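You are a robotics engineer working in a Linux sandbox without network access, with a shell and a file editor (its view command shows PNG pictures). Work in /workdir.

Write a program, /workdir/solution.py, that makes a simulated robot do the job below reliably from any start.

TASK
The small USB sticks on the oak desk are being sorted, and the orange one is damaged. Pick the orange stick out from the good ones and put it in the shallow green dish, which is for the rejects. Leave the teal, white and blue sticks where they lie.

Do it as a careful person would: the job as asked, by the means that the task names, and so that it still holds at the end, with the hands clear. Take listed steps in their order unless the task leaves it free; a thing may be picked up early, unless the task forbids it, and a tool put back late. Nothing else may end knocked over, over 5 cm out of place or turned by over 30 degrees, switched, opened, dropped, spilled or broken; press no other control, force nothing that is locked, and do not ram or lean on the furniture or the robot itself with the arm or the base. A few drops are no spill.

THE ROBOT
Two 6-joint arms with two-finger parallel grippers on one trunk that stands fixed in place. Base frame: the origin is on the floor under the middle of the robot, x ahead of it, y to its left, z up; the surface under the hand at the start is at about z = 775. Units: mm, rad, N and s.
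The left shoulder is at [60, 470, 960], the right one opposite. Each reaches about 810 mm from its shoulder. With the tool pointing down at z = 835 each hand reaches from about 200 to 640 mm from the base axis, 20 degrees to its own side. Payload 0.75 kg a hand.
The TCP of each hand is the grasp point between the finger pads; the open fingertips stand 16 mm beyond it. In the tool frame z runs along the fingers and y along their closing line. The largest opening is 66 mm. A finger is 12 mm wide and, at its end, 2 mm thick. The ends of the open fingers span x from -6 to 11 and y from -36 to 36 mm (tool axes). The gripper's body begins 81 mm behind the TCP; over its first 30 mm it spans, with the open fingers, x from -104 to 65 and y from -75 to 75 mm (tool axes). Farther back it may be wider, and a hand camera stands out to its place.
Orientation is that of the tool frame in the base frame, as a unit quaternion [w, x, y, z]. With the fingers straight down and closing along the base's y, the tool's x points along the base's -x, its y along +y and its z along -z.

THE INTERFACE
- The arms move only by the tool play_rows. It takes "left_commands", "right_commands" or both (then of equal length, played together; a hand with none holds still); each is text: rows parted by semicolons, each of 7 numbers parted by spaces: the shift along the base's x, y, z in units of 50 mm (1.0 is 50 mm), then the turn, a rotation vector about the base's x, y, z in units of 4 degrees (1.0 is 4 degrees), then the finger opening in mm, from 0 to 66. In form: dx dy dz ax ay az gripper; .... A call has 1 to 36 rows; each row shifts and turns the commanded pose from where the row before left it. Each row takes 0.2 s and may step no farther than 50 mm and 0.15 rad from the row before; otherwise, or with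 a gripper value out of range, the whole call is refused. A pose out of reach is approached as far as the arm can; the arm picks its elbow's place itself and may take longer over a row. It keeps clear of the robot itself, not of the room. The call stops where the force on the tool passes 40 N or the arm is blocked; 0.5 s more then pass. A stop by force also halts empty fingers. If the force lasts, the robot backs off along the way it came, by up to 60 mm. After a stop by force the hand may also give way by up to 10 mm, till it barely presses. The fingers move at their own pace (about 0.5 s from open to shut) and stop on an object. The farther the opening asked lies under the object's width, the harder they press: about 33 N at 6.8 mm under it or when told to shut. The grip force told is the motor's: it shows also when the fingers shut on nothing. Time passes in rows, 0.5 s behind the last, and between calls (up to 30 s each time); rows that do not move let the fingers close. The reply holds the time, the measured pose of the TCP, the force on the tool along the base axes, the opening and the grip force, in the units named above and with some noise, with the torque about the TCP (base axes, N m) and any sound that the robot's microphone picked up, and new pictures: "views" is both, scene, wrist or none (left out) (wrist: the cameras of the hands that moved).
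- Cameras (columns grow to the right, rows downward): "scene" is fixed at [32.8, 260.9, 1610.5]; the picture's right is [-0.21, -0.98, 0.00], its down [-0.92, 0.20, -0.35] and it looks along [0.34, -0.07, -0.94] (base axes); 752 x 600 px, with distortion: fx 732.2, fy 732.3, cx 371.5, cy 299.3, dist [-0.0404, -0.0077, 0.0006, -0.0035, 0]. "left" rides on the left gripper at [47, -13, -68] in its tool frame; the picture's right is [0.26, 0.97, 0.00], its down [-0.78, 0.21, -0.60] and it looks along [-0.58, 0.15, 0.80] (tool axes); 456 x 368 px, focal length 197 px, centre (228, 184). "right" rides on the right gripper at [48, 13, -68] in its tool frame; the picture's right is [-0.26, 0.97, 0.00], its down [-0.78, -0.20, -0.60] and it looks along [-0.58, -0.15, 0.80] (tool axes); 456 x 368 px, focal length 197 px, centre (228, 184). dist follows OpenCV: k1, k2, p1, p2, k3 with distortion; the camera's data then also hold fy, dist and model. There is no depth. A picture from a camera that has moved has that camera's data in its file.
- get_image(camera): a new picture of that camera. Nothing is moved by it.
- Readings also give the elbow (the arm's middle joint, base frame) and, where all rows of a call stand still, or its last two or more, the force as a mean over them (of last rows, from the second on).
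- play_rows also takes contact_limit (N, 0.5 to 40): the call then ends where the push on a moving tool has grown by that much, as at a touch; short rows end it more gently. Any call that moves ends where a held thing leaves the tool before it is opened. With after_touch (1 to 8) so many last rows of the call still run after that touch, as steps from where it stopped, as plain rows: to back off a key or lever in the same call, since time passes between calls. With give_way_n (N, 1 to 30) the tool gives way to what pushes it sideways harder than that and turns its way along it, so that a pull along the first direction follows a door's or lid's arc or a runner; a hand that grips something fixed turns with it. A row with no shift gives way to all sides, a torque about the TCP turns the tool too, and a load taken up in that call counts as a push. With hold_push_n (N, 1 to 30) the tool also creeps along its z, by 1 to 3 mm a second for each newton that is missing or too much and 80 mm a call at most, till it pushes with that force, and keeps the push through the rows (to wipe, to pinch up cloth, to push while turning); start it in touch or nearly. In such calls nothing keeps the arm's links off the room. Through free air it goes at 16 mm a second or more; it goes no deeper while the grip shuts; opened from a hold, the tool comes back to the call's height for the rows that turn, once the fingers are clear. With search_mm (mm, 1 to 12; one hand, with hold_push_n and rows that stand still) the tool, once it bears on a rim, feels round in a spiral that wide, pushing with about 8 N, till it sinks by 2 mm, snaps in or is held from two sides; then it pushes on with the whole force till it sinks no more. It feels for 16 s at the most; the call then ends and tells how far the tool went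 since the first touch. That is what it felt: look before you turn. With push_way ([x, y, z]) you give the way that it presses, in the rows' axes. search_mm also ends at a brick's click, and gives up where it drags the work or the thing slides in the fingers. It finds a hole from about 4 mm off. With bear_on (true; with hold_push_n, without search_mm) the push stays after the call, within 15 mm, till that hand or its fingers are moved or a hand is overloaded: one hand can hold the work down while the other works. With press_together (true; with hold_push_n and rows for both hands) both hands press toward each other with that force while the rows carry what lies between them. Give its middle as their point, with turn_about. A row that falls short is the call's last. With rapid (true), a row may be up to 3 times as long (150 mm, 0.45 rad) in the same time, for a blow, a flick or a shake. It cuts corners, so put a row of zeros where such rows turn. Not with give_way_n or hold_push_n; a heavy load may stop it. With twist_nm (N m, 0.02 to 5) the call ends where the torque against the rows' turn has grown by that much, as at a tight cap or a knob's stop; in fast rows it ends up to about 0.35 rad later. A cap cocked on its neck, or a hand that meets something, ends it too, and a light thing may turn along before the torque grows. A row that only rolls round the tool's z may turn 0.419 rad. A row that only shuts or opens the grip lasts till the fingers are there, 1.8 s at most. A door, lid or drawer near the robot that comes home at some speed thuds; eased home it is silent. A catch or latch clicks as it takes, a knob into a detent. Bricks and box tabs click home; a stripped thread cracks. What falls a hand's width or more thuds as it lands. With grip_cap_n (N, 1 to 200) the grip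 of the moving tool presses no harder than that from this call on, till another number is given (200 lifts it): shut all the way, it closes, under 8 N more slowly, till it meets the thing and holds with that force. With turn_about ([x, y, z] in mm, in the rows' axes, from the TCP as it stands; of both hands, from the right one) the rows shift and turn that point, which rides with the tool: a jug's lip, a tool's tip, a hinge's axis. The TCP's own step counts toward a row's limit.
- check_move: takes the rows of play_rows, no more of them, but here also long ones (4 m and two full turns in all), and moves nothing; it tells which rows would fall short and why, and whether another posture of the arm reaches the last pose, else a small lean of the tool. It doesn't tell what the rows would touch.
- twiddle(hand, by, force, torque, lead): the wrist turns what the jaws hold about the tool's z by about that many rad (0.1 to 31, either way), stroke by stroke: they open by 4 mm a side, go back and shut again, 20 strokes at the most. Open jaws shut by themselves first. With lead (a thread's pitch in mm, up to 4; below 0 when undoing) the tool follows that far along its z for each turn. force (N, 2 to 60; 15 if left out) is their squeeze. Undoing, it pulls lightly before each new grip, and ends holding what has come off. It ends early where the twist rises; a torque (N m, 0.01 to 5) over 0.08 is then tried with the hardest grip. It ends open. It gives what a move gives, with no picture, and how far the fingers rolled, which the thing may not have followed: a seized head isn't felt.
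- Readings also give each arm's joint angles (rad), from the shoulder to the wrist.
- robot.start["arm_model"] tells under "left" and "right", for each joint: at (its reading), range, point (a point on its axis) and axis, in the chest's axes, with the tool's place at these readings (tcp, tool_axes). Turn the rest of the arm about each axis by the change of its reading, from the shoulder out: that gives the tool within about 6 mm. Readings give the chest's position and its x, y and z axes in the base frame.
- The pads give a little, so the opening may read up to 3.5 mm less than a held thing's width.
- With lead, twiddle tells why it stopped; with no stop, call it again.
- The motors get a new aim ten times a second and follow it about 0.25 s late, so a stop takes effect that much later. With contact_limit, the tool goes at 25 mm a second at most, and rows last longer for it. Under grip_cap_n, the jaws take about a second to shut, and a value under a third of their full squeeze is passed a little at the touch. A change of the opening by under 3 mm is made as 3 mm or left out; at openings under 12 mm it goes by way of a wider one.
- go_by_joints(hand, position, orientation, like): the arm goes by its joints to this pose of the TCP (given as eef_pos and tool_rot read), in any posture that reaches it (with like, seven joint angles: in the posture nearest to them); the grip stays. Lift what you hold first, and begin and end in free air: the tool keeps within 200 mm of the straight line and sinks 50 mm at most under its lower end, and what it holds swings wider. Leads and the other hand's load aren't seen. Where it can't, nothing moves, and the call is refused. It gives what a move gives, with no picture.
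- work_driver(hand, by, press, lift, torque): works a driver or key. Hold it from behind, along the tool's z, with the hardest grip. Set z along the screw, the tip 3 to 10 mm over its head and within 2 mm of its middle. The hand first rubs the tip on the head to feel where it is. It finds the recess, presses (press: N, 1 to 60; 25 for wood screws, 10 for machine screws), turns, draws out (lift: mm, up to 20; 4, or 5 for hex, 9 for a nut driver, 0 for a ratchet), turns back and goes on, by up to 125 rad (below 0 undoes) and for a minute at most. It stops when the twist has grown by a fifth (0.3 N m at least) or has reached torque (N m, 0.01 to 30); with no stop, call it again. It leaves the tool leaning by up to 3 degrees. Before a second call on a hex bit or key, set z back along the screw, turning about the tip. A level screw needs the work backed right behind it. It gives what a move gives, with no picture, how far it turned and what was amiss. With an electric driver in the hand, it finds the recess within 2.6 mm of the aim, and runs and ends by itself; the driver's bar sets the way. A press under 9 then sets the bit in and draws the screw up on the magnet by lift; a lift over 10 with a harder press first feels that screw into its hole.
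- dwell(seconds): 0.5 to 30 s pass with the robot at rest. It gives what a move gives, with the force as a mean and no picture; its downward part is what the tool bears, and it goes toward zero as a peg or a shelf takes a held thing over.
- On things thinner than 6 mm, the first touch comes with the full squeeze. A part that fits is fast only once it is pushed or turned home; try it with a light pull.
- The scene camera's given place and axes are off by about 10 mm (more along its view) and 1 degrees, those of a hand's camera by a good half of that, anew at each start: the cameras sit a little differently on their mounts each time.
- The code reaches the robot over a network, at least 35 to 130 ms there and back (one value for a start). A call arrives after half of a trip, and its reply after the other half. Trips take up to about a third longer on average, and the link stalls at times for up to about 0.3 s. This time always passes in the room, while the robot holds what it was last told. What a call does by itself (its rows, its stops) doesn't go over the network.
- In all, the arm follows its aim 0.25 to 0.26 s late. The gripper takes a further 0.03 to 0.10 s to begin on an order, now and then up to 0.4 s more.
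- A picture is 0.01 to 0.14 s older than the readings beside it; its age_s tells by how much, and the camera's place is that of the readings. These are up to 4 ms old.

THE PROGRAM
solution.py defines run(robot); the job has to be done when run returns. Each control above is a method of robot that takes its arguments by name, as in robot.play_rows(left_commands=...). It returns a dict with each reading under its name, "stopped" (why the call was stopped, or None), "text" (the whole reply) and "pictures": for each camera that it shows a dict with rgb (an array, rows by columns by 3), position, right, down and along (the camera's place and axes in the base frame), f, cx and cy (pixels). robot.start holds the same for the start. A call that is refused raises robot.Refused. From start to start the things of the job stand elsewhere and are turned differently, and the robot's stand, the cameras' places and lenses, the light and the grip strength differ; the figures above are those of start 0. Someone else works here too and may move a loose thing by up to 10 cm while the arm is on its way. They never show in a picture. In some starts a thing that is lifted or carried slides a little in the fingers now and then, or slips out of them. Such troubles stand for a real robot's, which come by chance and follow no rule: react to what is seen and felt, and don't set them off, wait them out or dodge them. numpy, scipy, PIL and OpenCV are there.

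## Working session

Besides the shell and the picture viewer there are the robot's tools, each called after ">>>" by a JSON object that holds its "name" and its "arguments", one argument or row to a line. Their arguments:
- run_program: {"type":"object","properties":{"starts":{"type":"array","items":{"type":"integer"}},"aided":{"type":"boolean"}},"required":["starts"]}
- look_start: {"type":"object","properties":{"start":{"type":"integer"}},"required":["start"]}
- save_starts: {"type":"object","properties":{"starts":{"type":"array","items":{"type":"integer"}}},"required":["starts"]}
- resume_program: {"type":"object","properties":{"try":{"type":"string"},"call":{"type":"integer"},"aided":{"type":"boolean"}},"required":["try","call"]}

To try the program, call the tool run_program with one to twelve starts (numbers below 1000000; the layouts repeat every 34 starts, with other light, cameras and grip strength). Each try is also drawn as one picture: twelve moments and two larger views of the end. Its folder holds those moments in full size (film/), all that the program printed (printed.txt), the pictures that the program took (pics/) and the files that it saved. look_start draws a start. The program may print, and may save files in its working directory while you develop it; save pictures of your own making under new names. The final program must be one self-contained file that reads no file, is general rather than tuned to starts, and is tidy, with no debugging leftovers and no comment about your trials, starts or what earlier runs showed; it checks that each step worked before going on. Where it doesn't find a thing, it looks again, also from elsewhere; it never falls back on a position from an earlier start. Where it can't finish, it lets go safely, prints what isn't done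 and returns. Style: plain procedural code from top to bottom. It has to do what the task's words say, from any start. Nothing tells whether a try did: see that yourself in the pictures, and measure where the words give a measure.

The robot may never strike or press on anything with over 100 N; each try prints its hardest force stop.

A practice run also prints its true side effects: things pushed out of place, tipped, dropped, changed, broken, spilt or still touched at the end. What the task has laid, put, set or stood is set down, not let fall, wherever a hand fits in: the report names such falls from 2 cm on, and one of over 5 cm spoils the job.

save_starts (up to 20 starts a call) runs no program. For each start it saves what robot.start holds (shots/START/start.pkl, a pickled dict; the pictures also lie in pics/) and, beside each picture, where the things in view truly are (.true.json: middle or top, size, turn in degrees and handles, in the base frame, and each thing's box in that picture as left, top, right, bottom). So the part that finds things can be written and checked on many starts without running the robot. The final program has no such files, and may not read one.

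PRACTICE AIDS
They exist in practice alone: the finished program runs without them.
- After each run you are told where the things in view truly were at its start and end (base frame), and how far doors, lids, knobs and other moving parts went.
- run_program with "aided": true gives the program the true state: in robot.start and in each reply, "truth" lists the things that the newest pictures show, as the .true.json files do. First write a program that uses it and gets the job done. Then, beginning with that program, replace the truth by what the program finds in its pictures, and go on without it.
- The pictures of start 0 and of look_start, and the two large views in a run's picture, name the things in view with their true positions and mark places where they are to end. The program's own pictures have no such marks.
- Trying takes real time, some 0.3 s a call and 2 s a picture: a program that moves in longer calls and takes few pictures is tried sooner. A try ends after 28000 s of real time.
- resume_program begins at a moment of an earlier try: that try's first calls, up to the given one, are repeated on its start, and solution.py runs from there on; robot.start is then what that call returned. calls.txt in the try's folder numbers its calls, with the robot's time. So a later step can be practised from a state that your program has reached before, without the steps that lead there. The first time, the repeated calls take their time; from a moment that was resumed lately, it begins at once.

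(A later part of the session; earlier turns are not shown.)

>>> {"name": "run_program", "arguments": {
  "starts": [128,162,115]
}}

```text
start 128: the program ran to its end; ended at 57 s after 51 calls; force stops 0; side effects: none; picture: runs/012_start128/film.png
truly, at the start (base frame, mm): USB stick middle [503.0, 41.0, 779.0], turned 127.0 degrees; coin dish top [424.0, -101.0, 778.0], turned 37.0 degrees; USB stick middle [386.0, 205.0, 779.0], turned 125.0 degrees; coin dish middle [424.0, -101.0, 781.0], turned 37.0 degrees; USB stick middle [505.0, 98.0, 779.0], turned 75.0 degrees; USB stick middle [490.0, 200.0, 779.0], turned 5.0 degrees; mouse pad middle [308.0, 276.0, 666.0], turned -85.0 degrees; computer mouse middle [301.0, 301.0, 685.0], turned -70.0 degrees; label printer print key middle [740.0, -103.0, 877.0], slid to -0.0 (shut 0.0, open 3.0)
truly, at the end (base frame, mm): USB stick middle [431.0, -74.0, 783.0], turned 31.0 degrees; coin dish top [425.0, -102.0, 778.0], turned 36.0 degrees; keyboard pad0 key middle [255.0, 523.0, 682.0], slid to -0.0 (shut 0.0, open 3.0); keyboard middle [270.0, 660.0, 672.0], turned -85.0 degrees; keyboard tray middle [362.0, 590.0, 655.0], slid to 170.0 (shut 0.0, open 200.0); computer mouse middle [301.0, 301.0, 685.0], turned -70.0 degrees; USB stick middle [386.0, 205.0, 779.0], turned 125.0 degrees; mouse pad middle [308.0, 276.0, 666.0], turned -85.0 degrees
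truly, parts that move: label printer print key slides from 0 (shut) to 3 (open) mm: -0 at the start, -0 to -0 on the way, -0 at the end; laptop lid turns from 0 (shut) to 100 (open) degrees: -0 at the start, -0 to -0 on the way, -0 at the end; label printer lid turns from 0 (shut) to 80 (open) degrees: -0 at the start, -0 to -0 on the way, -0 at the end; middle desk drawer slides from 0 (shut) to 450 (open) mm: 0 at the start, 0 to 0 on the way, 0 at the end; keyboard pad0 key slides from 0 (shut) to 3 (open) mm: -0 at the start, -0 to -0 on the way, -0 at the end; keyboard tray slides from 0 (shut) to 200 (open) mm: 170 at the start, 170 to 170 on the way, 170 at the end
Done: the orange stick lies in the green dish.

start 162: the program ran to its end; ended at 60 s after 53 calls; force stops 0; side effects: none; picture: runs/012_start162/film.png
truly, at the start (base frame, mm): USB stick middle [503.0, 41.0, 779.0], turned 127.0 degrees; coin dish top [424.0, -101.0, 778.0], turned 37.0 degrees; coin dish middle [424.0, -101.0, 781.0], turned 37.0 degrees; USB stick middle [386.0, 205.0, 779.0], turned 125.0 degrees; USB stick middle [505.0, 98.0, 779.0], turned 75.0 degrees; label printer print key middle [740.0, -103.0, 877.0], slid to -0.0 (shut 0.0, open 3.0); USB stick middle [490.0, 200.0, 779.0], turned 5.0 degrees; computer mouse middle [301.0, 301.0, 685.0], turned -70.0 degrees; mouse pad middle [308.0, 276.0, 666.0], turned -85.0 degrees
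truly, at the end (base frame, mm): USB stick middle [422.0, -108.0, 783.0], turned 136.0 degrees; coin dish top [423.0, -103.0, 778.0], turned 36.0 degrees; keyboard pad1 key middle [279.0, 525.0, 682.0], slid to -0.0 (shut 0.0, open 3.0); keyboard pad0 key middle [255.0, 523.0, 682.0], slid to -0.0 (shut 0.0, open 3.0); keyboard pad2 key middle [281.0, 501.0, 682.0], slid to -0.0 (shut 0.0, open 3.0); keyboard pad3 key middle [283.0, 477.0, 682.0], slid to -0.0 (shut 0.0, open 3.0); keyboard enter key middle [279.0, 596.0, 682.0], slid to -0.0 (shut 0.0, open 3.0); keyboard middle [270.0, 660.0, 672.0], turned -85.0 degrees; keyboard tray middle [362.0, 590.0, 655.0], slid to 170.0 (shut 0.0, open 200.0); computer mouse middle [301.0, 301.0, 685.0], turned -70.0 degrees; USB stick middle [386.0, 205.0, 779.0], turned 125.0 degrees; mouse pad middle [308.0, 276.0, 666.0], turned -85.0 degrees
truly, parts that move: label printer print key slides from 0 (shut) to 3 (open) mm: -0 at the start, -0 to -0 on the way, -0 at the end; keyboard pad1 key slides from 0 (shut) to 3 (open) mm: -0 at the start, -0 to -0 on the way, -0 at the end; keyboard pad0 key slides from 0 (shut) to 3 (open) mm: -0 at the start, -0 to -0 on the way, -0 at the end; keyboard pad2 key slides from 0 (shut) to 3 (open) mm: -0 at the start, -0 to -0 on the way, -0 at the end; keyboard pad3 key slides from 0 (shut) to 3 (open) mm: -0 at the start, -0 to -0 on the way, -0 at the end; keyboard enter key slides from 0 (shut) to 3 (open) mm: -0 at the start, -0 to -0 on the way, -0 at the end; keyboard tray slides from 0 (shut) to 200 (open) mm: 170 at the start, 170 to 170 on the way, 170 at the end; keyboard space key slides from 0 (shut) to 3 (open) mm: -0 at the start, -0 to -0 on the way, -0 at the end
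Done: the orange stick lies in the green dish.

start 115: the program ran to its end; ended at 65 s after 58 calls; force stops 0; side effects: none; picture: runs/012_start115/film.png
truly, at the start (base frame, mm): USB stick middle [279.0, 136.0, 779.0], turned -31.0 degrees; coin dish top [359.0, -130.0, 778.0], turned 148.0 degrees; coin dish middle [359.0, -130.0, 781.0], turned 148.0 degrees; USB stick middle [403.0, 179.0, 779.0], turned 73.0 degrees; USB stick middle [287.0, 289.0, 779.0], turned 123.0 degrees; USB stick middle [391.0, 281.0, 779.0], turned 3.0 degrees; label printer print key middle [640.0, -151.0, 877.0], slid to -0.0 (shut 0.0, open 3.0); computer mouse middle [212.0, 265.0, 685.0], turned -72.0 degrees; mouse pad middle [218.0, 240.0, 666.0], turned -87.0 degrees; laptop lid middle [635.0, 285.0, 793.0], turned to -0.0 degrees (shut 0.0, open 100.0); laptop middle [636.0, 285.0, 782.0], turned -91.0 degrees; label printer middle [696.0, -97.0, 825.0], turned -87.0 degrees; label printer lid middle [740.0, -95.0, 893.0], turned to -0.0 degrees (shut 0.0, open 80.0)
truly, at the end (base frame, mm): USB stick middle [361.0, -121.0, 783.0], turned -37.0 degrees; coin dish top [359.0, -130.0, 778.0], turned 148.0 degrees; USB stick middle [287.0, 289.0, 779.0], turned 123.0 degrees; keyboard pad1 key middle [195.0, 489.0, 682.0], slid to -0.0 (shut 0.0, open 3.0); keyboard pad2 key middle [197.0, 465.0, 682.0], slid to -0.0 (shut 0.0, open 3.0); keyboard pad0 key middle [171.0, 488.0, 682.0], slid to -0.0 (shut 0.0, open 3.0); keyboard pad3 key middle [198.0, 441.0, 682.0], slid to -0.0 (shut 0.0, open 3.0); keyboard tray middle [280.0, 552.0, 655.0], slid to 170.0 (shut 0.0, open 200.0); USB stick middle [391.0, 281.0, 779.0], turned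 3.0 degrees; keyboard middle [190.0, 624.0, 672.0], turned -87.0 degrees; computer middle [633.0, 670.0, 1000.0], turned -87.0 degrees; computer mouse middle [212.0, 265.0, 685.0], turned -72.0 degrees; USB stick middle [403.0, 179.0, 779.0], turned 73.0 degrees
truly, parts that move: label printer print key slides from 0 (shut) to 3 (open) mm: -0 at the start, -0 to -0 on the way, -0 at the end; laptop lid turns from 0 (shut) to 100 (open) degrees: -0 at the start, -0 to -0 on the way, -0 at the end; label printer lid turns from 0 (shut) to 80 (open) degrees: -0 at the start, -0 to -0 on the way, -0 at the end; keyboard pad1 key slides from 0 (shut) to 3 (open) mm: -0 at the start, -0 to -0 on the way, -0 at the end; keyboard pad2 key slides from 0 (shut) to 3 (open) mm: -0 at the start, -0 to -0 on the way, -0 at the end; keyboard pad0 key slides from 0 (shut) to 3 (open) mm: -0 at the start, -0 to -0 on the way, -0 at the end; keyboard pad3 key slides from 0 (shut) to 3 (open) mm: -0 at the start, -0 to -0 on the way, -0 at the end; keyboard tray slides from 0 (shut) to 200 (open) mm: 170 at the start, 170 to 170 on the way, 170 at the end
Done: the orange stick lies in the green dish.
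```

>>> {"name": "run_program", "arguments": {
  "starts": [204,206,210,213,214,218,219,220,221,224,225,226]
}}

```text
start 204: the program ran to its end; ended at 62 s after 60 calls; force stops 0; side effects: none; picture: runs/013_start204/film.png
truly, at the start (base frame, mm): USB stick middle [311.0, 404.0, 779.0], turned 63.0 degrees; coin dish top [347.0, 123.0, 778.0], turned -88.0 degrees; USB stick middle [325.0, 496.0, 779.0], turned 124.0 degrees; coin dish middle [347.0, 123.0, 781.0], turned -88.0 degrees; USB stick middle [430.0, 490.0, 779.0], turned 4.0 degrees; USB stick middle [444.0, 388.0, 779.0], turned 74.0 degrees; keyboard pad3 key middle [244.0, 514.0, 682.0], slid to -0.0 (shut 0.0, open 3.0); keyboard pad2 key middle [242.0, 538.0, 682.0], slid to -0.0 (shut 0.0, open 3.0); keyboard pad1 key middle [241.0, 562.0, 682.0], slid to -0.0 (shut 0.0, open 3.0); keyboard pad0 key middle [217.0, 560.0, 682.0], slid to -0.0 (shut 0.0, open 3.0); computer mouse middle [261.0, 338.0, 685.0], turned -71.0 degrees; keyboard enter key middle [242.0, 633.0, 682.0], slid to -0.0 (shut 0.0, open 3.0); keyboard tray middle [325.0, 626.0, 655.0], slid to 170.0 (shut 0.0, open 200.0); mouse pad middle [267.0, 313.0, 666.0], turned -86.0 degrees; keyboard middle [233.0, 697.0, 672.0], turned -86.0 degrees; computer power key middle [611.0, 670.0, 795.0], slid to -0.0 (shut 0.0, open 3.0)
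truly, at the end (base frame, mm): USB stick middle [343.0, 126.0, 783.0], turned 39.0 degrees; coin dish top [344.0, 120.0, 778.0], turned -88.0 degrees; USB stick middle [325.0, 496.0, 779.0], turned 124.0 degrees; USB stick middle [430.0, 490.0, 779.0], turned 4.0 degrees; USB stick middle [444.0, 388.0, 779.0], turned 74.0 degrees; keyboard pad3 key middle [244.0, 514.0, 682.0], slid to -0.0 (shut 0.0, open 3.0); keyboard pad2 key middle [242.0, 538.0, 682.0], slid to -0.0 (shut 0.0, open 3.0); keyboard pad1 key middle [241.0, 562.0, 682.0], slid to -0.0 (shut 0.0, open 3.0); keyboard pad0 key middle [217.0, 560.0, 682.0], slid to -0.0 (shut 0.0, open 3.0); keyboard enter key middle [242.0, 633.0, 682.0], slid to -0.0 (shut 0.0, open 3.0); keyboard l key middle [239.0, 677.0, 682.0], slid to -0.0 (shut 0.0, open 3.0); keyboard tray middle [325.0, 626.0, 655.0], slid to 170.0 (shut 0.0, open 200.0); keyboard k key middle [237.0, 699.0, 682.0], slid to -0.0 (shut 0.0, open 3.0); computer mouse middle [261.0, 338.0, 685.0], turned -71.0 degrees; keyboard middle [233.0, 697.0, 672.0], turned -86.0 degrees; mouse pad middle [267.0, 313.0, 666.0], turned -86.0 degrees
truly, parts that move: keyboard pad3 key slides from 0 (shut) to 3 (open) mm: -0 at the start, -0 to -0 on the way, -0 at the end; keyboard pad2 key slides from 0 (shut) to 3 (open) mm: -0 at the start, -0 to -0 on the way, -0 at the end; keyboard pad1 key slides from 0 (shut) to 3 (open) mm: -0 at the start, -0 to -0 on the way, -0 at the end; keyboard pad0 key slides from 0 (shut) to 3 (open) mm: -0 at the start, -0 to -0 on the way, -0 at the end; keyboard enter key slides from 0 (shut) to 3 (open) mm: -0 at the start, -0 to -0 on the way, -0 at the end; keyboard tray slides from 0 (shut) to 200 (open) mm: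 170 at the start, 170 to 170 on the way, 170 at the end; computer power key slides from 0 (shut) to 3 (open) mm: -0 at the start, -0 to -0 on the way, -0 at the end; keyboard m key slides from 0 (shut) to 3 (open) mm: -0 at the start, -0 to -0 on the way, -0 at the end
Done: the orange stick lies in the green dish.

start 206: the program ran to its end; ended at 52 s after 49 calls; force stops 0; side effects: none; picture: runs/013_start206/film.png
truly, at the start (base frame, mm): USB stick middle [441.0, 210.0, 779.0], turned -62.0 degrees; coin dish top [414.0, 99.0, 778.0], turned 166.0 degrees; coin dish middle [414.0, 99.0, 781.0], turned 166.0 degrees; USB stick middle [450.0, 376.0, 779.0], turned 115.0 degrees; USB stick middle [552.0, 352.0, 779.0], turned -5.0 degrees; USB stick middle [548.0, 249.0, 779.0], turned 65.0 degrees; computer mouse middle [361.0, 248.0, 685.0], turned -80.0 degrees; keyboard pad3 key middle [375.0, 425.0, 682.0], slid to -0.0 (shut 0.0, open 3.0); mouse pad middle [364.0, 223.0, 666.0], turned -95.0 degrees; keyboard pad2 key middle [377.0, 449.0, 682.0], slid to -0.0 (shut 0.0, open 3.0); keyboard pad1 key middle [380.0, 473.0, 682.0], slid to -0.0 (shut 0.0, open 3.0); keyboard pad0 key middle [356.0, 475.0, 682.0], slid to -0.0 (shut 0.0, open 3.0); keyboard enter key middle [393.0, 543.0, 682.0], slid to -0.0 (shut 0.0, open 3.0); keyboard tray middle [473.0, 521.0, 655.0], slid to 170.0 (shut 0.0, open 200.0); keyboard l key middle [397.0, 586.0, 682.0], slid to -0.0 (shut 0.0, open 3.0)
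truly, at the end (base frame, mm): USB stick middle [418.0, 96.0, 783.0], turned -140.0 degrees; coin dish top [416.0, 97.0, 778.0], turned 166.0 degrees; USB stick middle [450.0, 376.0, 779.0], turned 115.0 degrees; keyboard pad0 key middle [356.0, 475.0, 682.0], slid to -0.0 (shut 0.0, open 3.0); keyboard middle [395.0, 607.0, 672.0], turned -95.0 degrees; keyboard tray middle [473.0, 521.0, 655.0], slid to 170.0 (shut 0.0, open 200.0); computer mouse middle [361.0, 248.0, 685.0], turned -80.0 degrees
truly, parts that move: keyboard pad3 key slides from 0 (shut) to 3 (open) mm: -0 at the start, -0 to -0 on the way, -0 at the end; keyboard pad2 key slides from 0 (shut) to 3 (open) mm: -0 at the start, -0 to -0 on the way, -0 at the end; keyboard pad1 key slides from 0 (shut) to 3 (open) mm: -0 at the start, -0 to -0 on the way, -0 at the end; keyboard pad0 key slides from 0 (shut) to 3 (open) mm: -0 at the start, -0 to -0 on the way, -0 at the end; keyboard enter key slides from 0 (shut) to 3 (open) mm: -0 at the start, -0 to -0 on the way, -0 at the end; keyboard tray slides from 0 (shut) to 200 (open) mm: 170 at the start, 170 to 170 on the way, 170 at the end; keyboard l key slides from 0 (shut) to 3 (open) mm: -0 at the start, -0 to -0 on the way, -0 at the end; laptop lid turns from 0 (shut) to 100 (open) degrees: -0 at the start, -0 to -0 on the way, -0 at the end
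Done: the orange stick lies in the green dish.

start 210: the program ran to its end; ended at 51 s after 50 calls; force stops 0; side effects: none; picture: runs/013_start210/film.png
truly, at the start (base frame, mm): USB stick middle [349.0, 452.0, 779.0], turned -119.0 degrees; coin dish top [425.0, 201.0, 778.0], turned 44.0 degrees; coin dish middle [425.0, 201.0, 781.0], turned 44.0 degrees; USB stick middle [379.0, 535.0, 779.0], turned 124.0 degrees; USB stick middle [497.0, 427.0, 779.0], turned 74.0 degrees; USB stick middle [483.0, 528.0, 779.0], turned 4.0 degrees; mouse pad middle [327.0, 272.0, 666.0], turned -86.0 degrees; computer mouse middle [320.0, 297.0, 685.0], turned -71.0 degrees; keyboard pad3 key middle [304.0, 473.0, 682.0], slid to -0.0 (shut 0.0, open 3.0); keyboard pad2 key middle [302.0, 497.0, 682.0], slid to -0.0 (shut 0.0, open 3.0); keyboard pad1 key middle [300.0, 521.0, 682.0], slid to -0.0 (shut 0.0, open 3.0); keyboard pad0 key middle [276.0, 519.0, 682.0], slid to -0.0 (shut 0.0, open 3.0); keyboard enter key middle [302.0, 592.0, 682.0], slid to -0.0 (shut 0.0, open 3.0)
truly, at the end (base frame, mm): USB stick middle [433.0, 192.0, 783.0], turned -124.0 degrees; coin dish top [425.0, 201.0, 778.0], turned 44.0 degrees; USB stick middle [379.0, 535.0, 779.0], turned 124.0 degrees; USB stick middle [483.0, 528.0, 779.0], turned 4.0 degrees; keyboard pad0 key middle [276.0, 519.0, 682.0], slid to -0.0 (shut 0.0, open 3.0); USB stick middle [497.0, 427.0, 779.0], turned 74.0 degrees; keyboard middle [293.0, 656.0, 672.0], turned -86.0 degrees; keyboard tray middle [384.0, 585.0, 655.0], slid to 170.0 (shut 0.0, open 200.0); keyboard space key middle [244.0, 712.0, 682.0], slid to -0.0 (shut 0.0, open 3.0); computer mouse middle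 [320.0, 297.0, 685.0], turned -71.0 degrees; coin dish middle [425.0, 201.0, 781.0], turned 44.0 degrees; mouse pad middle [327.0, 272.0, 666.0], turned -86.0 degrees
truly, parts that move: keyboard pad3 key slides from 0 (shut) to 3 (open) mm: -0 at the start, -0 to -0 on the way, -0 at the end; keyboard pad2 key slides from 0 (shut) to 3 (open) mm: -0 at the start, -0 to -0 on the way, -0 at the end; keyboard pad1 key slides from 0 (shut) to 3 (open) mm: -0 at the start, -0 to -0 on the way, -0 at the end; keyboard pad0 key slides from 0 (shut) to 3 (open) mm: -0 at the start, -0 to -0 on the way, -0 at the end; keyboard enter key slides from 0 (shut) to 3 (open) mm: -0 at the start, -0 to -0 on the way, -0 at the end; keyboard tray slides from 0 (shut) to 200 (open) mm: 170 at the start, 170 to 170 on the way, 170 at the end; keyboard l key slides from 0 (shut) to 3 (open) mm: -0 at the start, -0 to -0 on the way, -0 at the end; keyboard k key slides from 0 (shut) to 3 (open) mm: -0 at the start, -0 to -0 on the way, -0 at the end
Done: the orange stick lies in the green dish.

start 213: the program ran to its end; ended at 73 s after 66 calls; force stops 0; side effects: none; picture: runs/013_start213/film.png
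truly, at the start (base frame, mm): USB stick middle [421.0, 327.0, 779.0], turned 177.0 degrees; coin dish top [455.0, 27.0, 778.0], turned -98.0 degrees; coin dish middle [455.0, 27.0, 781.0], turned -98.0 degrees; USB stick middle [507.0, 382.0, 779.0], turned 123.0 degrees; computer mouse middle [381.0, 318.0, 685.0], turned -72.0 degrees; USB stick middle [611.0, 373.0, 779.0], turned 3.0 degrees; keyboard pad3 key middle [369.0, 495.0, 682.0], slid to -0.0 (shut 0.0, open 3.0); keyboard pad6 key middle [393.0, 496.0, 682.0], slid to -0.0 (shut 0.0, open 3.0); mouse pad middle [387.0, 294.0, 666.0], turned -87.0 degrees; keyboard pad2 key middle [368.0, 519.0, 682.0], slid to -0.0 (shut 0.0, open 3.0); keyboard pad5 key middle [392.0, 520.0, 682.0], slid to -0.0 (shut 0.0, open 3.0); USB stick middle [622.0, 271.0, 779.0], turned 73.0 degrees; keyboard pad0 key middle [343.0, 542.0, 682.0], slid to -0.0 (shut 0.0, open 3.0); keyboard pad1 key middle [367.0, 543.0, 682.0], slid to -0.0 (shut 0.0, open 3.0); keyboard pad4 key middle [391.0, 544.0, 682.0], slid to -0.0 (shut 0.0, open 3.0); keyboard enter key middle [371.0, 614.0, 682.0], slid to -0.0 (shut 0.0, open 3.0)
truly, at the end (base frame, mm): USB stick middle [455.0, 36.0, 783.0], turned -138.0 degrees; coin dish top [456.0, 26.0, 778.0], turned -98.0 degrees; keyboard pad0 key middle [343.0, 542.0, 682.0], slid to -0.0 (shut 0.0, open 3.0); keyboard pad2 key middle [368.0, 519.0, 682.0], slid to -0.0 (shut 0.0, open 3.0); keyboard pad1 key middle [367.0, 543.0, 682.0], slid to -0.0 (shut 0.0, open 3.0); keyboard pad3 key middle [369.0, 495.0, 682.0], slid to -0.0 (shut 0.0, open 3.0); keyboard pad5 key middle [392.0, 520.0, 682.0], slid to -0.0 (shut 0.0, open 3.0); keyboard pad4 key middle [391.0, 544.0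, 682.0], slid to -0.0 (shut 0.0, open 3.0); keyboard pad6 key middle [393.0, 496.0, 682.0], slid to -0.0 (shut 0.0, open 3.0); USB stick middle [507.0, 382.0, 779.0], turned 123.0 degrees; keyboard middle [364.0, 678.0, 672.0], turned -87.0 degrees; keyboard space key middle [316.0, 736.0, 682.0], slid to -0.0 (shut 0.0, open 3.0); computer mouse middle [381.0, 318.0, 685.0], turned -72.0 degrees; keyboard tray middle [453.0, 605.0, 655.0], slid to 170.0 (shut 0.0, open 200.0); keyboard c key middle [340.0, 782.0, 682.0], slid to -0.0 (shut 0.0, open 3.0); mouse pad middle [387.0, 294.0, 666.0], turned -87.0 degrees
truly, parts that move: keyboard pad3 key slides from 0 (shut) to 3 (open) mm: -0 at the start, -0 to -0 on the way, -0 at the end; keyboard pad6 key slides from 0 (shut) to 3 (open) mm: -0 at the start, -0 to -0 on the way, -0 at the end; keyboard pad2 key slides from 0 (shut) to 3 (open) mm: -0 at the start, -0 to -0 on the way, -0 at the end; keyboard pad5 key slides from 0 (shut) to 3 (open) mm: -0 at the start, -0 to -0 on the way, -0 at the end; keyboard pad0 key slides from 0 (shut) to 3 (open) mm: -0 at the start, -0 to -0 on the way, -0 at the end; keyboard pad1 key slides from 0 (shut) to 3 (open) mm: -0 at the start, -0 to -0 on the way, -0 at the end; keyboard pad4 key slides from 0 (shut) to 3 (open) mm: -0 at the start, -0 to -0 on the way, -0 at the end; keyboard enter key slides from 0 (shut) to 3 (open) mm: -0 at the start, -0 to -0 on the way, -0 at the end
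Done: the orange stick lies in the green dish.

start 214: the program ran to its end; ended at 60 s after 60 calls; force stops 0; side effects: none; picture: runs/013_start214/film.png
truly, at the start (base frame, mm): USB stick middle [364.0, 331.0, 779.0], turned 66.0 degrees; coin dish top [452.0, 74.0, 778.0], turned 154.0 degrees; coin dish middle [452.0, 74.0, 781.0], turned 154.0 degrees; USB stick middle [384.0, 448.0, 779.0], turned 114.0 degrees; USB stick middle [486.0, 424.0, 779.0], turned -6.0 degrees; USB stick middle [481.0, 321.0, 779.0], turned 64.0 degrees; mouse pad middle [289.0, 219.0, 666.0], turned -96.0 degrees; computer mouse middle [286.0, 244.0, 685.0], turned -81.0 degrees; keyboard pad3 key middle [301.0, 421.0, 682.0], slid to -0.0 (shut 0.0, open 3.0); keyboard pad2 key middle [304.0, 444.0, 682.0], slid to -0.0 (shut 0.0, open 3.0); keyboard pad1 key middle [306.0, 468.0, 682.0], slid to -0.0 (shut 0.0, open 3.0); keyboard pad0 key middle [282.0, 471.0, 682.0], slid to -0.0 (shut 0.0, open 3.0); keyboard enter key middle [320.0, 538.0, 682.0], slid to -0.0 (shut 0.0, open 3.0); keyboard l key middle [325.0, 582.0, 682.0], slid to -0.0 (shut 0.0, open 3.0); keyboard k key middle [327.0, 604.0, 682.0], slid to -0.0 (shut 0.0, open 3.0); keyboard tray middle [400.0, 517.0, 655.0], slid to 170.0 (shut 0.0, open 200.0)
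truly, at the end (base frame, mm): USB stick middle [445.0, 79.0, 783.0], turned 44.0 degrees; coin dish top [447.0, 73.0, 778.0], turned 155.0 degrees; USB stick middle [486.0, 424.0, 779.0], turned -6.0 degrees; keyboard pad2 key middle [304.0, 444.0, 682.0], slid to -0.0 (shut 0.0, open 3.0); keyboard pad3 key middle [301.0, 421.0, 682.0], slid to -0.0 (shut 0.0, open 3.0); keyboard middle [323.0, 602.0, 672.0], turned -96.0 degrees; USB stick middle [481.0, 321.0, 779.0], turned 64.0 degrees; keyboard tray middle [400.0, 517.0, 655.0], slid to 170.0 (shut 0.0, open 200.0); computer mouse middle [286.0, 244.0, 685.0], turned -81.0 degrees
truly, parts that move: keyboard pad3 key slides from 0 (shut) to 3 (open) mm: -0 at the start, -0 to -0 on the way, -0 at the end; keyboard pad2 key slides from 0 (shut) to 3 (open) mm: -0 at the start, -0 to -0 on the way, -0 at the end; keyboard pad1 key slides from 0 (shut) to 3 (open) mm: -0 at the start, -0 to -0 on the way, -0 at the end; keyboard pad0 key slides from 0 (shut) to 3 (open) mm: -0 at the start, -0 to -0 on the way, -0 at the end; keyboard enter key slides from 0 (shut) to 3 (open) mm: -0 at the start, -0 to -0 on the way, -0 at the end; keyboard l key slides from 0 (shut) to 3 (open) mm: -0 at the start, -0 to -0 on the way, -0 at the end; keyboard k key slides from 0 (shut) to 3 (open) mm: -0 at the start, -0 to -0 on the way, -0 at the end; keyboard tray slides from 0 (shut) to 200 (open) mm: 170 at the start, 170 to 170 on the way, 170 at the end
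Done: the orange stick lies in the green dish.

start 218: the program ran to its end; ended at 56 s after 56 calls; force stops 0; side effects: none; picture: runs/013_start218/film.png
truly, at the start (base frame, mm): USB stick middle [415.0, 270.0, 779.0], turned 101.0 degrees; coin dish top [427.0, 63.0, 778.0], turned -22.0 degrees; USB stick middle [359.0, 438.0, 779.0], turned 119.0 degrees; coin dish middle [427.0, 63.0, 781.0], turned -22.0 degrees; USB stick middle [462.0, 423.0, 779.0], turned -1.0 degrees; USB stick middle [468.0, 320.0, 779.0], turned 69.0 degrees; keyboard pad3 key middle [280.0, 472.0, 682.0], slid to -0.0 (shut 0.0, open 3.0); computer mouse middle [281.0, 295.0, 685.0], turned -76.0 degrees; keyboard pad2 key middle [280.0, 496.0, 682.0], slid to -0.0 (shut 0.0, open 3.0); keyboard pad1 key middle [280.0, 520.0, 682.0], slid to -0.0 (shut 0.0, open 3.0); keyboard pad0 key middle [256.0, 520.0, 682.0], slid to -0.0 (shut 0.0, open 3.0); mouse pad middle [286.0, 270.0, 666.0], turned -91.0 degrees; label printer print key middle [680.0, -148.0, 877.0], slid to -0.0 (shut 0.0, open 3.0); keyboard tray middle [369.0, 577.0, 655.0], slid to 170.0 (shut 0.0, open 200.0); computer power key middle [659.0, 597.0, 795.0], slid to -0.0 (shut 0.0, open 3.0); laptop lid middle [705.0, 286.0, 793.0], turned to -0.0 degrees (shut 0.0, open 100.0)
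truly, at the end (base frame, mm): USB stick middle [431.0, 73.0, 783.0], turned 43.0 degrees; coin dish top [431.0, 66.0, 778.0], turned -22.0 degrees; USB stick middle [359.0, 438.0, 779.0], turned 119.0 degrees; USB stick middle [462.0, 423.0, 779.0], turned -1.0 degrees; keyboard pad1 key middle [280.0, 520.0, 682.0], slid to -0.0 (shut 0.0, open 3.0); keyboard pad2 key middle [280.0, 496.0, 682.0], slid to -0.0 (shut 0.0, open 3.0); keyboard pad3 key middle [280.0, 472.0, 682.0], slid to -0.0 (shut 0.0, open 3.0); USB stick middle [468.0, 320.0, 779.0], turned 69.0 degrees; keyboard middle [284.0, 655.0, 672.0], turned -91.0 degrees; keyboard tray middle [369.0, 577.0, 655.0], slid to 170.0 (shut 0.0, open 200.0); computer mouse middle [281.0, 295.0, 685.0], turned -76.0 degrees; mouse pad middle [286.0, 270.0, 666.0], turned -91.0 degrees
truly, parts that move: keyboard pad3 key slides from 0 (shut) to 3 (open) mm: -0 at the start, -0 to -0 on the way, -0 at the end; keyboard pad2 key slides from 0 (shut) to 3 (open) mm: -0 at the start, -0 to -0 on the way, -0 at the end; keyboard pad1 key slides from 0 (shut) to 3 (open) mm: -0 at the start, -0 to -0 on the way, -0 at the end; keyboard pad0 key slides from 0 (shut) to 3 (open) mm: -0 at the start, -0 to -0 on the way, -0 at the end; label printer print key slides from 0 (shut) to 3 (open) mm: -0 at the start, -0 to -0 on the way, -0 at the end; keyboard tray slides from 0 (shut) to 200 (open) mm: 170 at the start, 170 to 170 on the way, 170 at the end; computer power key slides from 0 (shut) to 3 (open) mm: -0 at the start, -0 to -0 on the way, -0 at the end; laptop lid turns from 0 (shut) to 100 (open) degrees: -0 at the start, -0 to -0 on the way, -0 at the end
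Done: the orange stick lies in the green dish.

start 219: the program ran to its end; ended at 61 s after 58 calls; force stops 0; side effects: none; picture: runs/013_start219/film.png
truly, at the start (base frame, mm): USB stick middle [432.0, 217.0, 779.0], turned -133.0 degrees; coin dish top [429.0, 75.0, 778.0], turned -146.0 degrees; USB stick middle [407.0, 389.0, 779.0], turned 120.0 degrees; USB stick middle [510.0, 375.0, 779.0], turned 0.0 degrees; USB stick middle [516.0, 272.0, 779.0], turned 70.0 degrees; coin dish middle [429.0, 75.0, 781.0], turned -146.0 degrees; keyboard pad3 key middle [327.0, 443.0, 682.0], slid to -0.0 (shut 0.0, open 3.0); keyboard pad2 key middle [327.0, 467.0, 682.0], slid to -0.0 (shut 0.0, open 3.0); keyboard pad1 key middle [327.0, 491.0, 682.0], slid to -0.0 (shut 0.0, open 3.0); computer mouse middle [330.0, 266.0, 685.0], turned -75.0 degrees; keyboard pad0 key middle [303.0, 491.0, 682.0], slid to -0.0 (shut 0.0, open 3.0); mouse pad middle [335.0, 241.0, 666.0], turned -90.0 degrees; keyboard tray middle [416.0, 548.0, 655.0], slid to 170.0 (shut 0.0, open 200.0); computer power key middle [705.0, 571.0, 795.0], slid to -0.0 (shut 0.0, open 3.0); laptop lid middle [754.0, 261.0, 793.0], turned to -0.0 degrees (shut 0.0, open 100.0); computer middle [775.0, 646.0, 1000.0], turned -90.0 degrees
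truly, at the end (base frame, mm): USB stick middle [435.0, 70.0, 783.0], turned -135.0 degrees; coin dish top [429.0, 75.0, 778.0], turned -146.0 degrees; USB stick middle [407.0, 389.0, 779.0], turned 120.0 degrees; keyboard pad0 key middle [303.0, 491.0, 682.0], slid to -0.0 (shut 0.0, open 3.0); keyboard middle [330.0, 626.0, 672.0], turned -90.0 degrees; USB stick middle [510.0, 375.0, 779.0], turned 0.0 degrees; keyboard space key middle [285.0, 686.0, 682.0], slid to -0.0 (shut 0.0, open 3.0); keyboard tray middle [416.0, 548.0, 655.0], slid to 170.0 (shut 0.0, open 200.0); computer mouse middle [330.0, 266.0, 685.0], turned -75.0 degrees; USB stick middle [516.0, 272.0, 779.0], turned 70.0 degrees; mouse pad middle [335.0, 241.0, 666.0], turned -90.0 degrees
truly, parts that move: keyboard pad3 key slides from 0 (shut) to 3 (open) mm: -0 at the start, -0 to -0 on the way, -0 at the end; keyboard pad2 key slides from 0 (shut) to 3 (open) mm: -0 at the start, -0 to -0 on the way, -0 at the end; keyboard pad1 key slides from 0 (shut) to 3 (open) mm: -0 at the start, -0 to -0 on the way, -0 at the end; keyboard pad0 key slides from 0 (shut) to 3 (open) mm: -0 at the start, -0 to -0 on the way, -0 at the end; keyboard tray slides from 0 (shut) to 200 (open) mm: 170 at the start, 170 to 170 on the way, 170 at the end; computer power key slides from 0 (shut) to 3 (open) mm: -0 at the start, -0 to -0 on the way, -0 at the end; laptop lid turns from 0 (shut) to 100 (open) degrees: -0 at the start, -0 to -0 on the way, -0 at the end; label printer print key slides from 0 (shut) to 3 (open) mm: -0 at the start, -0 to -0 on the way, -0 at the end
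Done: the orange stick lies in the green dish.

start 220: the program ran to its end; ended at 58 s after 54 calls; force stops 0; side effects: none; picture: runs/013_start220/film.png
truly, at the start (base frame, mm): USB stick middle [265.0, 396.0, 779.0], turned 171.0 degrees; coin dish top [378.0, 114.0, 778.0], turned -116.0 degrees; coin dish middle [378.0, 114.0, 781.0], turned -116.0 degrees; USB stick middle [295.0, 494.0, 779.0], turned 124.0 degrees; USB stick middle [399.0, 487.0, 779.0], turned 4.0 degrees; USB stick middle [413.0, 385.0, 779.0], turned 74.0 degrees; keyboard pad3 key middle [216.0, 480.0, 682.0], slid to -0.0 (shut 0.0, open 3.0); keyboard pad2 key middle [215.0, 504.0, 682.0], slid to -0.0 (shut 0.0, open 3.0); label printer print key middle [666.0, -106.0, 877.0], slid to -0.0 (shut 0.0, open 3.0); keyboard pad1 key middle [213.0, 528.0, 682.0], slid to -0.0 (shut 0.0, open 3.0); keyboard pad0 key middle [189.0, 526.0, 682.0], slid to -0.0 (shut 0.0, open 3.0); computer power key middle [584.0, 635.0, 795.0], slid to -0.0 (shut 0.0, open 3.0); keyboard enter key middle [215.0, 599.0, 682.0], slid to -0.0 (shut 0.0, open 3.0); keyboard tray middle [297.0, 591.0, 655.0], slid to 170.0 (shut 0.0, open 200.0); computer mouse middle [232.0, 303.0, 685.0], turned -71.0 degrees; keyboard l key middle [212.0, 643.0, 682.0], slid to -0.0 (shut 0.0, open 3.0)
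truly, at the end (base frame, mm): USB stick middle [377.0, 126.0, 783.0], turned 44.0 degrees; coin dish top [378.0, 114.0, 778.0], turned -116.0 degrees; USB stick middle [295.0, 494.0, 779.0], turned 124.0 degrees; USB stick middle [399.0, 487.0, 779.0], turned 4.0 degrees; USB stick middle [413.0, 385.0, 779.0], turned 74.0 degrees; keyboard pad2 key middle [215.0, 504.0, 682.0], slid to -0.0 (shut 0.0, open 3.0); keyboard pad1 key middle [213.0, 528.0, 682.0], slid to -0.0 (shut 0.0, open 3.0); keyboard pad3 key middle [216.0, 480.0, 682.0], slid to -0.0 (shut 0.0, open 3.0); keyboard pad0 key middle [189.0, 526.0, 682.0], slid to -0.0 (shut 0.0, open 3.0); keyboard enter key middle [215.0, 599.0, 682.0], slid to -0.0 (shut 0.0, open 3.0); keyboard l key middle [212.0, 643.0, 682.0], slid to -0.0 (shut 0.0, open 3.0); keyboard tray middle [297.0, 591.0, 655.0], slid to 170.0 (shut 0.0, open 200.0); keyboard k key middle [210.0, 665.0, 682.0], slid to -0.0 (shut 0.0, open 3.0); keyboard middle [206.0, 663.0, 672.0], turned -86.0 degrees; keyboard j key middle [208.0, 687.0, 682.0], slid to -0.0 (shut 0.0, open 3.0); keyboard m key middle [186.0, 678.0, 682.0], slid to -0.0 (shut 0.0, open 3.0)
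truly, parts that move: keyboard pad3 key slides from 0 (shut) to 3 (open) mm: -0 at the start, -0 to -0 on the way, -0 at the end; keyboard pad2 key slides from 0 (shut) to 3 (open) mm: -0 at the start, -0 to -0 on the way, -0 at the end; label printer print key slides from 0 (shut) to 3 (open) mm: -0 at the start, -0 to -0 on the way, -0 at the end; keyboard pad1 key slides from 0 (shut) to 3 (open) mm: -0 at the start, -0 to -0 on the way, -0 at the end; keyboard pad0 key slides from 0 (shut) to 3 (open) mm: -0 at the start, -0 to -0 on the way, -0 at the end; computer power key slides from 0 (shut) to 3 (open) mm: -0 at the start, -0 to -0 on the way, -0 at the end; keyboard enter key slides from 0 (shut) to 3 (open) mm: -0 at the start, -0 to -0 on the way, -0 at the end; keyboard tray slides from 0 (shut) to 200 (open) mm: 170 at the start, 170 to 170 on the way, 170 at the end
Done: the orange stick lies in the green dish.

start 221: the program ran to its end; ended at 54 s after 51 calls; force stops 0; side effects: none; picture: runs/013_start221/film.png
truly, at the start (base frame, mm): USB stick middle [283.0, 326.0, 779.0], turned -70.0 degrees; coin dish top [391.0, 137.0, 778.0], turned 107.0 degrees; USB stick middle [300.0, 436.0, 779.0], turned 121.0 degrees; USB stick middle [404.0, 425.0, 779.0], turned 1.0 degrees; coin dish middle [391.0, 137.0, 781.0], turned 107.0 degrees; USB stick middle [413.0, 322.0, 779.0], turned 71.0 degrees; keyboard pad6 key middle [244.0, 451.0, 682.0], slid to -0.0 (shut 0.0, open 3.0); keyboard pad5 key middle [244.0, 475.0, 682.0], slid to -0.0 (shut 0.0, open 3.0); keyboard pad4 key middle [243.0, 499.0, 682.0], slid to -0.0 (shut 0.0, open 3.0); keyboard pad3 key middle [220.0, 451.0, 682.0], slid to -0.0 (shut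 0.0, open 3.0); keyboard pad2 key middle [220.0, 475.0, 682.0], slid to -0.0 (shut 0.0, open 3.0); keyboard pad1 key middle [219.0, 499.0, 682.0], slid to -0.0 (shut 0.0, open 3.0); keyboard enter key middle [224.0, 570.0, 682.0], slid to -0.0 (shut 0.0, open 3.0); keyboard tray middle [306.0, 558.0, 655.0], slid to 170.0 (shut 0.0, open 200.0); computer power key middle [595.0, 587.0, 795.0], slid to -0.0 (shut 0.0, open 3.0); keyboard l key middle [223.0, 614.0, 682.0], slid to -0.0 (shut 0.0, open 3.0)
truly, at the end (base frame, mm): USB stick middle [402.0, 138.0, 783.0], turned -131.0 degrees; coin dish top [393.0, 139.0, 778.0], turned 107.0 degrees; USB stick middle [300.0, 436.0, 779.0], turned 121.0 degrees; USB stick middle [404.0, 425.0, 779.0], turned 1.0 degrees; keyboard pad4 key middle [243.0, 499.0, 682.0], slid to -0.0 (shut 0.0, open 3.0); keyboard pad5 key middle [244.0, 475.0, 682.0], slid to -0.0 (shut 0.0, open 3.0); keyboard pad1 key middle [219.0, 499.0, 682.0], slid to -0.0 (shut 0.0, open 3.0); USB stick middle [413.0, 322.0, 779.0], turned 71.0 degrees; keyboard pad2 key middle [220.0, 475.0, 682.0], slid to -0.0 (shut 0.0, open 3.0); keyboard pad6 key middle [244.0, 451.0, 682.0], slid to -0.0 (shut 0.0, open 3.0); keyboard enter key middle [224.0, 570.0, 682.0], slid to -0.0 (shut 0.0, open 3.0); keyboard pad3 key middle [220.0, 451.0, 682.0], slid to -0.0 (shut 0.0, open 3.0); keyboard l key middle [223.0, 614.0, 682.0], slid to -0.0 (shut 0.0, open 3.0); keyboard k key middle [223.0, 636.0, 682.0], slid to -0.0 (shut 0.0, open 3.0); keyboard tray middle [306.0, 558.0, 655.0], slid to 170.0 (shut 0.0, open 200.0); keyboard j key middle [222.0, 658.0, 682.0], slid to -0.0 (shut 0.0, open 3.0)
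truly, parts that move: keyboard pad6 key slides from 0 (shut) to 3 (open) mm: -0 at the start, -0 to -0 on the way, -0 at the end; keyboard pad5 key slides from 0 (shut) to 3 (open) mm: -0 at the start, -0 to -0 on the way, -0 at the end; keyboard pad4 key slides from 0 (shut) to 3 (open) mm: -0 at the start, -0 to -0 on the way, -0 at the end; keyboard pad3 key slides from 0 (shut) to 3 (open) mm: -0 at the start, -0 to -0 on the way, -0 at the end; keyboard pad2 key slides from 0 (shut) to 3 (open) mm: -0 at the start, -0 to -0 on the way, -0 at the end; keyboard pad1 key slides from 0 (shut) to 3 (open) mm: -0 at the start, -0 to -0 on the way, -0 at the end; keyboard enter key slides from 0 (shut) to 3 (open) mm: -0 at the start, -0 to -0 on the way, -0 at the end; keyboard tray slides from 0 (shut) to 200 (open) mm: 170 at the start, 170 to 170 on the way, 170 at the end
Done: the orange stick lies in the green dish.

start 224: the program ran to its end; ended at 49 s after 50 calls; force stops 0; side effects: none; picture: runs/013_start224/film.png
truly, at the start (base frame, mm): USB stick middle [339.0, 475.0, 779.0], turned 108.0 degrees; coin dish top [503.0, 355.0, 778.0], turned -106.0 degrees; USB stick middle [481.0, 513.0, 779.0], turned 76.0 degrees; coin dish middle [503.0, 355.0, 781.0], turned -106.0 degrees; USB stick middle [360.0, 616.0, 779.0], turned 126.0 degrees; USB stick middle [464.0, 614.0, 779.0], turned 6.0 degrees; computer mouse middle [304.0, 427.0, 685.0], turned -69.0 degrees; mouse pad middle [311.0, 403.0, 666.0], turned -84.0 degrees; laptop lid middle [726.0, 469.0, 793.0], turned to -0.0 degrees (shut 0.0, open 100.0); keyboard pad0 key middle [252.0, 648.0, 682.0], slid to -0.0 (shut 0.0, open 3.0); laptop middle [727.0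, 469.0, 782.0], turned -88.0 degrees; keyboard tray middle [358.0, 717.0, 655.0], slid to 170.0 (shut 0.0, open 200.0)
truly, at the end (base frame, mm): USB stick middle [498.0, 356.0, 783.0], turned 72.0 degrees; coin dish top [503.0, 354.0, 778.0], turned -106.0 degrees; USB stick middle [360.0, 616.0, 779.0], turned 126.0 degrees; USB stick middle [464.0, 614.0, 779.0], turned 6.0 degrees; USB stick middle [481.0, 513.0, 779.0], turned 76.0 degrees; computer mouse middle [304.0, 427.0, 685.0], turned -69.0 degrees; keyboard pad0 key middle [252.0, 648.0, 682.0], slid to -0.0 (shut 0.0, open 3.0); mouse pad middle [311.0, 403.0, 666.0], turned -84.0 degrees; coin dish middle [503.0, 354.0, 781.0], turned -106.0 degrees; keyboard tray middle [358.0, 717.0, 655.0], slid to 170.0 (shut 0.0, open 200.0); keyboard middle [264.0, 785.0, 672.0], turned -84.0 degrees; keyboard m key middle [243.0, 800.0, 682.0], slid to -0.0 (shut 0.0, open 3.0); keyboard n key middle [241.0, 822.0, 682.0], slid to -0.0 (shut 0.0, open 3.0)
truly, parts that move: laptop lid turns from 0 (shut) to 100 (open) degrees: -0 at the start, -0 to -0 on the way, -0 at the end; keyboard pad0 key slides from 0 (shut) to 3 (open) mm: -0 at the start, -0 to -0 on the way, -0 at the end; keyboard tray slides from 0 (shut) to 200 (open) mm: 170 at the start, 170 to 170 on the way, 170 at the end; keyboard m key slides from 0 (shut) to 3 (open) mm: -0 at the start, -0 to -0 on the way, -0 at the end; keyboard n key slides from 0 (shut) to 3 (open) mm: -0 at the start, -0 to -0 on the way, -0 at the end; keyboard b key slides from 0 (shut) to 3 (open) mm: -0 at the start, -0 to -0 on the way, -0 at the end; keyboard pad3 key slides from 0 (shut) to 3 (open) mm: -0 at the start, -0 to -0 on the way, -0 at the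 end; keyboard pad2 key slides from 0 (shut) to 3 (open) mm: -0 at the start, -0 to -0 on the way, -0 at the end
Done: the orange stick lies in the green dish.

start 225: the program ran to its end; ended at 54 s after 51 calls; force stops 0; side effects: none; picture: runs/013_start225/film.png
truly, at the start (base frame, mm): USB stick middle [334.0, 223.0, 779.0], turned -127.0 degrees; coin dish top [440.0, 26.0, 778.0], turned 123.0 degrees; USB stick middle [389.0, 353.0, 779.0], turned 5.0 degrees; USB stick middle [284.0, 358.0, 779.0], turned 125.0 degrees; USB stick middle [404.0, 251.0, 779.0], turned 75.0 degrees; coin dish middle [440.0, 26.0, 781.0], turned 123.0 degrees; computer mouse middle [246.0, 296.0, 685.0], turned -70.0 degrees; mouse pad middle [253.0, 271.0, 666.0], turned -85.0 degrees; laptop lid middle [669.0, 329.0, 793.0], turned to -0.0 degrees (shut 0.0, open 100.0); laptop middle [670.0, 329.0, 782.0], turned -89.0 degrees; label printer print key middle [687.0, -106.0, 877.0], slid to -0.0 (shut 0.0, open 3.0); keyboard pad0 key middle [199.0, 518.0, 682.0], slid to -0.0 (shut 0.0, open 3.0); keyboard tray middle [306.0, 585.0, 655.0], slid to 170.0 (shut 0.0, open 200.0); label printer middle [742.0, -51.0, 825.0], turned -85.0 degrees; label printer lid middle [785.0, -47.0, 893.0], turned to -0.0 degrees (shut 0.0, open 80.0)
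truly, at the end (base frame, mm): USB stick middle [441.0, 32.0, 783.0], turned -133.0 degrees; coin dish top [439.0, 27.0, 778.0], turned 123.0 degrees; USB stick middle [284.0, 358.0, 779.0], turned 125.0 degrees; USB stick middle [389.0, 353.0, 779.0], turned 5.0 degrees; keyboard tray middle [306.0, 585.0, 655.0], slid to 170.0 (shut 0.0, open 200.0); USB stick middle [404.0, 251.0, 779.0], turned 75.0 degrees; keyboard middle [214.0, 655.0, 672.0], turned -85.0 degrees; computer mouse middle [246.0, 296.0, 685.0], turned -70.0 degrees; mouse pad middle [253.0, 271.0, 666.0], turned -85.0 degrees
truly, parts that move: laptop lid turns from 0 (shut) to 100 (open) degrees: -0 at the start, -0 to -0 on the way, -0 at the end; label printer print key slides from 0 (shut) to 3 (open) mm: -0 at the start, -0 to -0 on the way, -0 at the end; keyboard pad0 key slides from 0 (shut) to 3 (open) mm: -0 at the start, -0 to -0 on the way, -0 at the end; keyboard tray slides from 0 (shut) to 200 (open) mm: 170 at the start, 170 to 170 on the way, 170 at the end; label printer lid turns from 0 (shut) to 80 (open) degrees: -0 at the start, -0 to -0 on the way, -0 at the end
Done: the orange stick lies in the green dish.

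start 226: the program ran to its end; ended at 53 s after 50 calls; force stops 0; side effects: none; picture: runs/013_start226/film.png
truly, at the start (base frame, mm): USB stick middle [356.0, 263.0, 779.0], turned 148.0 degrees; coin dish top [316.0, 57.0, 778.0], turned -109.0 degrees; coin dish middle [316.0, 57.0, 781.0], turned -109.0 degrees; USB stick middle [321.0, 378.0, 779.0], turned 124.0 degrees; USB stick middle [425.0, 372.0, 779.0], turned 4.0 degrees; USB stick middle [439.0, 270.0, 779.0], turned 74.0 degrees; laptop lid middle [640.0, 340.0, 793.0], turned to -0.0 degrees (shut 0.0, open 100.0); laptop middle [641.0, 340.0, 782.0], turned -90.0 degrees; keyboard pad6 key middle [224.0, 491.0, 682.0], slid to -0.0 (shut 0.0, open 3.0); computer mouse middle [217.0, 312.0, 685.0], turned -71.0 degrees; keyboard pad5 key middle [223.0, 514.0, 682.0], slid to -0.0 (shut 0.0, open 3.0); label printer print key middle [652.0, -96.0, 877.0], slid to -0.0 (shut 0.0, open 3.0); keyboard pad4 key middle [221.0, 538.0, 682.0], slid to -0.0 (shut 0.0, open 3.0); mouse pad middle [224.0, 288.0, 666.0], turned -86.0 degrees; keyboard tray middle [281.0, 601.0, 655.0], slid to 170.0 (shut 0.0, open 200.0); computer middle [632.0, 725.0, 1000.0], turned -86.0 degrees
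truly, at the end (base frame, mm): USB stick middle [314.0, 63.0, 783.0], turned 34.0 degrees; coin dish top [316.0, 57.0, 778.0], turned -109.0 degrees; USB stick middle [321.0, 378.0, 779.0], turned 124.0 degrees; USB stick middle [425.0, 372.0, 779.0], turned 4.0 degrees; keyboard pad5 key middle [223.0, 514.0, 682.0], slid to -0.0 (shut 0.0, open 3.0); keyboard pad4 key middle [221.0, 538.0, 682.0], slid to -0.0 (shut 0.0, open 3.0); keyboard pad6 key middle [224.0, 491.0, 682.0], slid to -0.0 (shut 0.0, open 3.0); keyboard tray middle [281.0, 601.0, 655.0], slid to 170.0 (shut 0.0, open 200.0); keyboard middle [190.0, 671.0, 672.0], turned -86.0 degrees; USB stick middle [439.0, 270.0, 779.0], turned 74.0 degrees; computer power key middle [568.0, 645.0, 795.0], slid to -0.0 (shut 0.0, open 3.0); computer mouse middle [217.0, 312.0, 685.0], turned -71.0 degrees; computer middle [632.0, 725.0, 1000.0], turned -86.0 degrees; mouse pad middle [224.0, 288.0, 666.0], turned -86.0 degrees
truly, parts that move: laptop lid turns from 0 (shut) to 100 (open) degrees: -0 at the start, -0 to -0 on the way, -0 at the end; keyboard pad6 key slides from 0 (shut) to 3 (open) mm: -0 at the start, -0 to -0 on the way, -0 at the end; keyboard pad5 key slides from 0 (shut) to 3 (open) mm: -0 at the start, -0 to -0 on the way, -0 at the end; label printer print key slides from 0 (shut) to 3 (open) mm: -0 at the start, -0 to -0 on the way, -0 at the end; keyboard pad4 key slides from 0 (shut) to 3 (open) mm: -0 at the start, -0 to -0 on the way, -0 at the end; keyboard tray slides from 0 (shut) to 200 (open) mm: 170 at the start, 170 to 170 on the way, 170 at the end; computer power key slides from 0 (shut) to 3 (open) mm: -0 at the start, -0 to -0 on the way, -0 at the end; middle desk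 drawer slides from 0 (shut) to 450 (open) mm: 0 at the start, 0 to 0 on the way, 0 at the end
Done: the orange stick lies in the green dish.
```

```bash
cd /workdir && python3 summ.py 012; python3 summ.py 013
```

```text
012_start115 maxF 27 carry 34..40 looks 13 | nostick, fd -1.65, fd 1.34
012_start128 maxF 31 carry 31..41 looks 12 | fd 0.72, fd -0.30
012_start162 maxF 32 carry 35..43 looks 13 | nostick, fd 0.45, fd 0.68
013_start204 maxF 19 carry 30..37 looks 17 | nostick, fd -0.12, fd 1.27
013_start206 maxF 23 carry 31..39 looks 13 | fd 0.01, fd 2.50
013_start210 maxF 21 carry 31..36 looks 12 | fd 0.48, fd 1.04
013_start213 maxF 26 carry 25..34 looks 19 | nostick, fd 0.14, fd -0.33
013_start214 maxF 26 carry 29..32 looks 17 | nostick, fd 0.64, fd 0.38
013_start218 maxF 23 carry 30..35 looks 14 | fd -0.66, fd -1.53
013_start219 maxF 21 carry 31..34 looks 16 | fd 0.65, fd 1.40
013_start220 maxF 20 carry 30..35 looks 13 | fd 0.12, fd -1.63
013_start221 maxF 23 carry 30..34 looks 13 | fd -0.70, fd -0.80
013_start224 maxF 21 carry 32..35 looks 13 | fd -0.42, fd 0.07
013_start225 maxF 22 carry 28..33 looks 13 | fd 0.04, fd -0.92
013_start226 maxF 21 carry 29..36 looks 13 | fd 0.81, fd 2.64
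```

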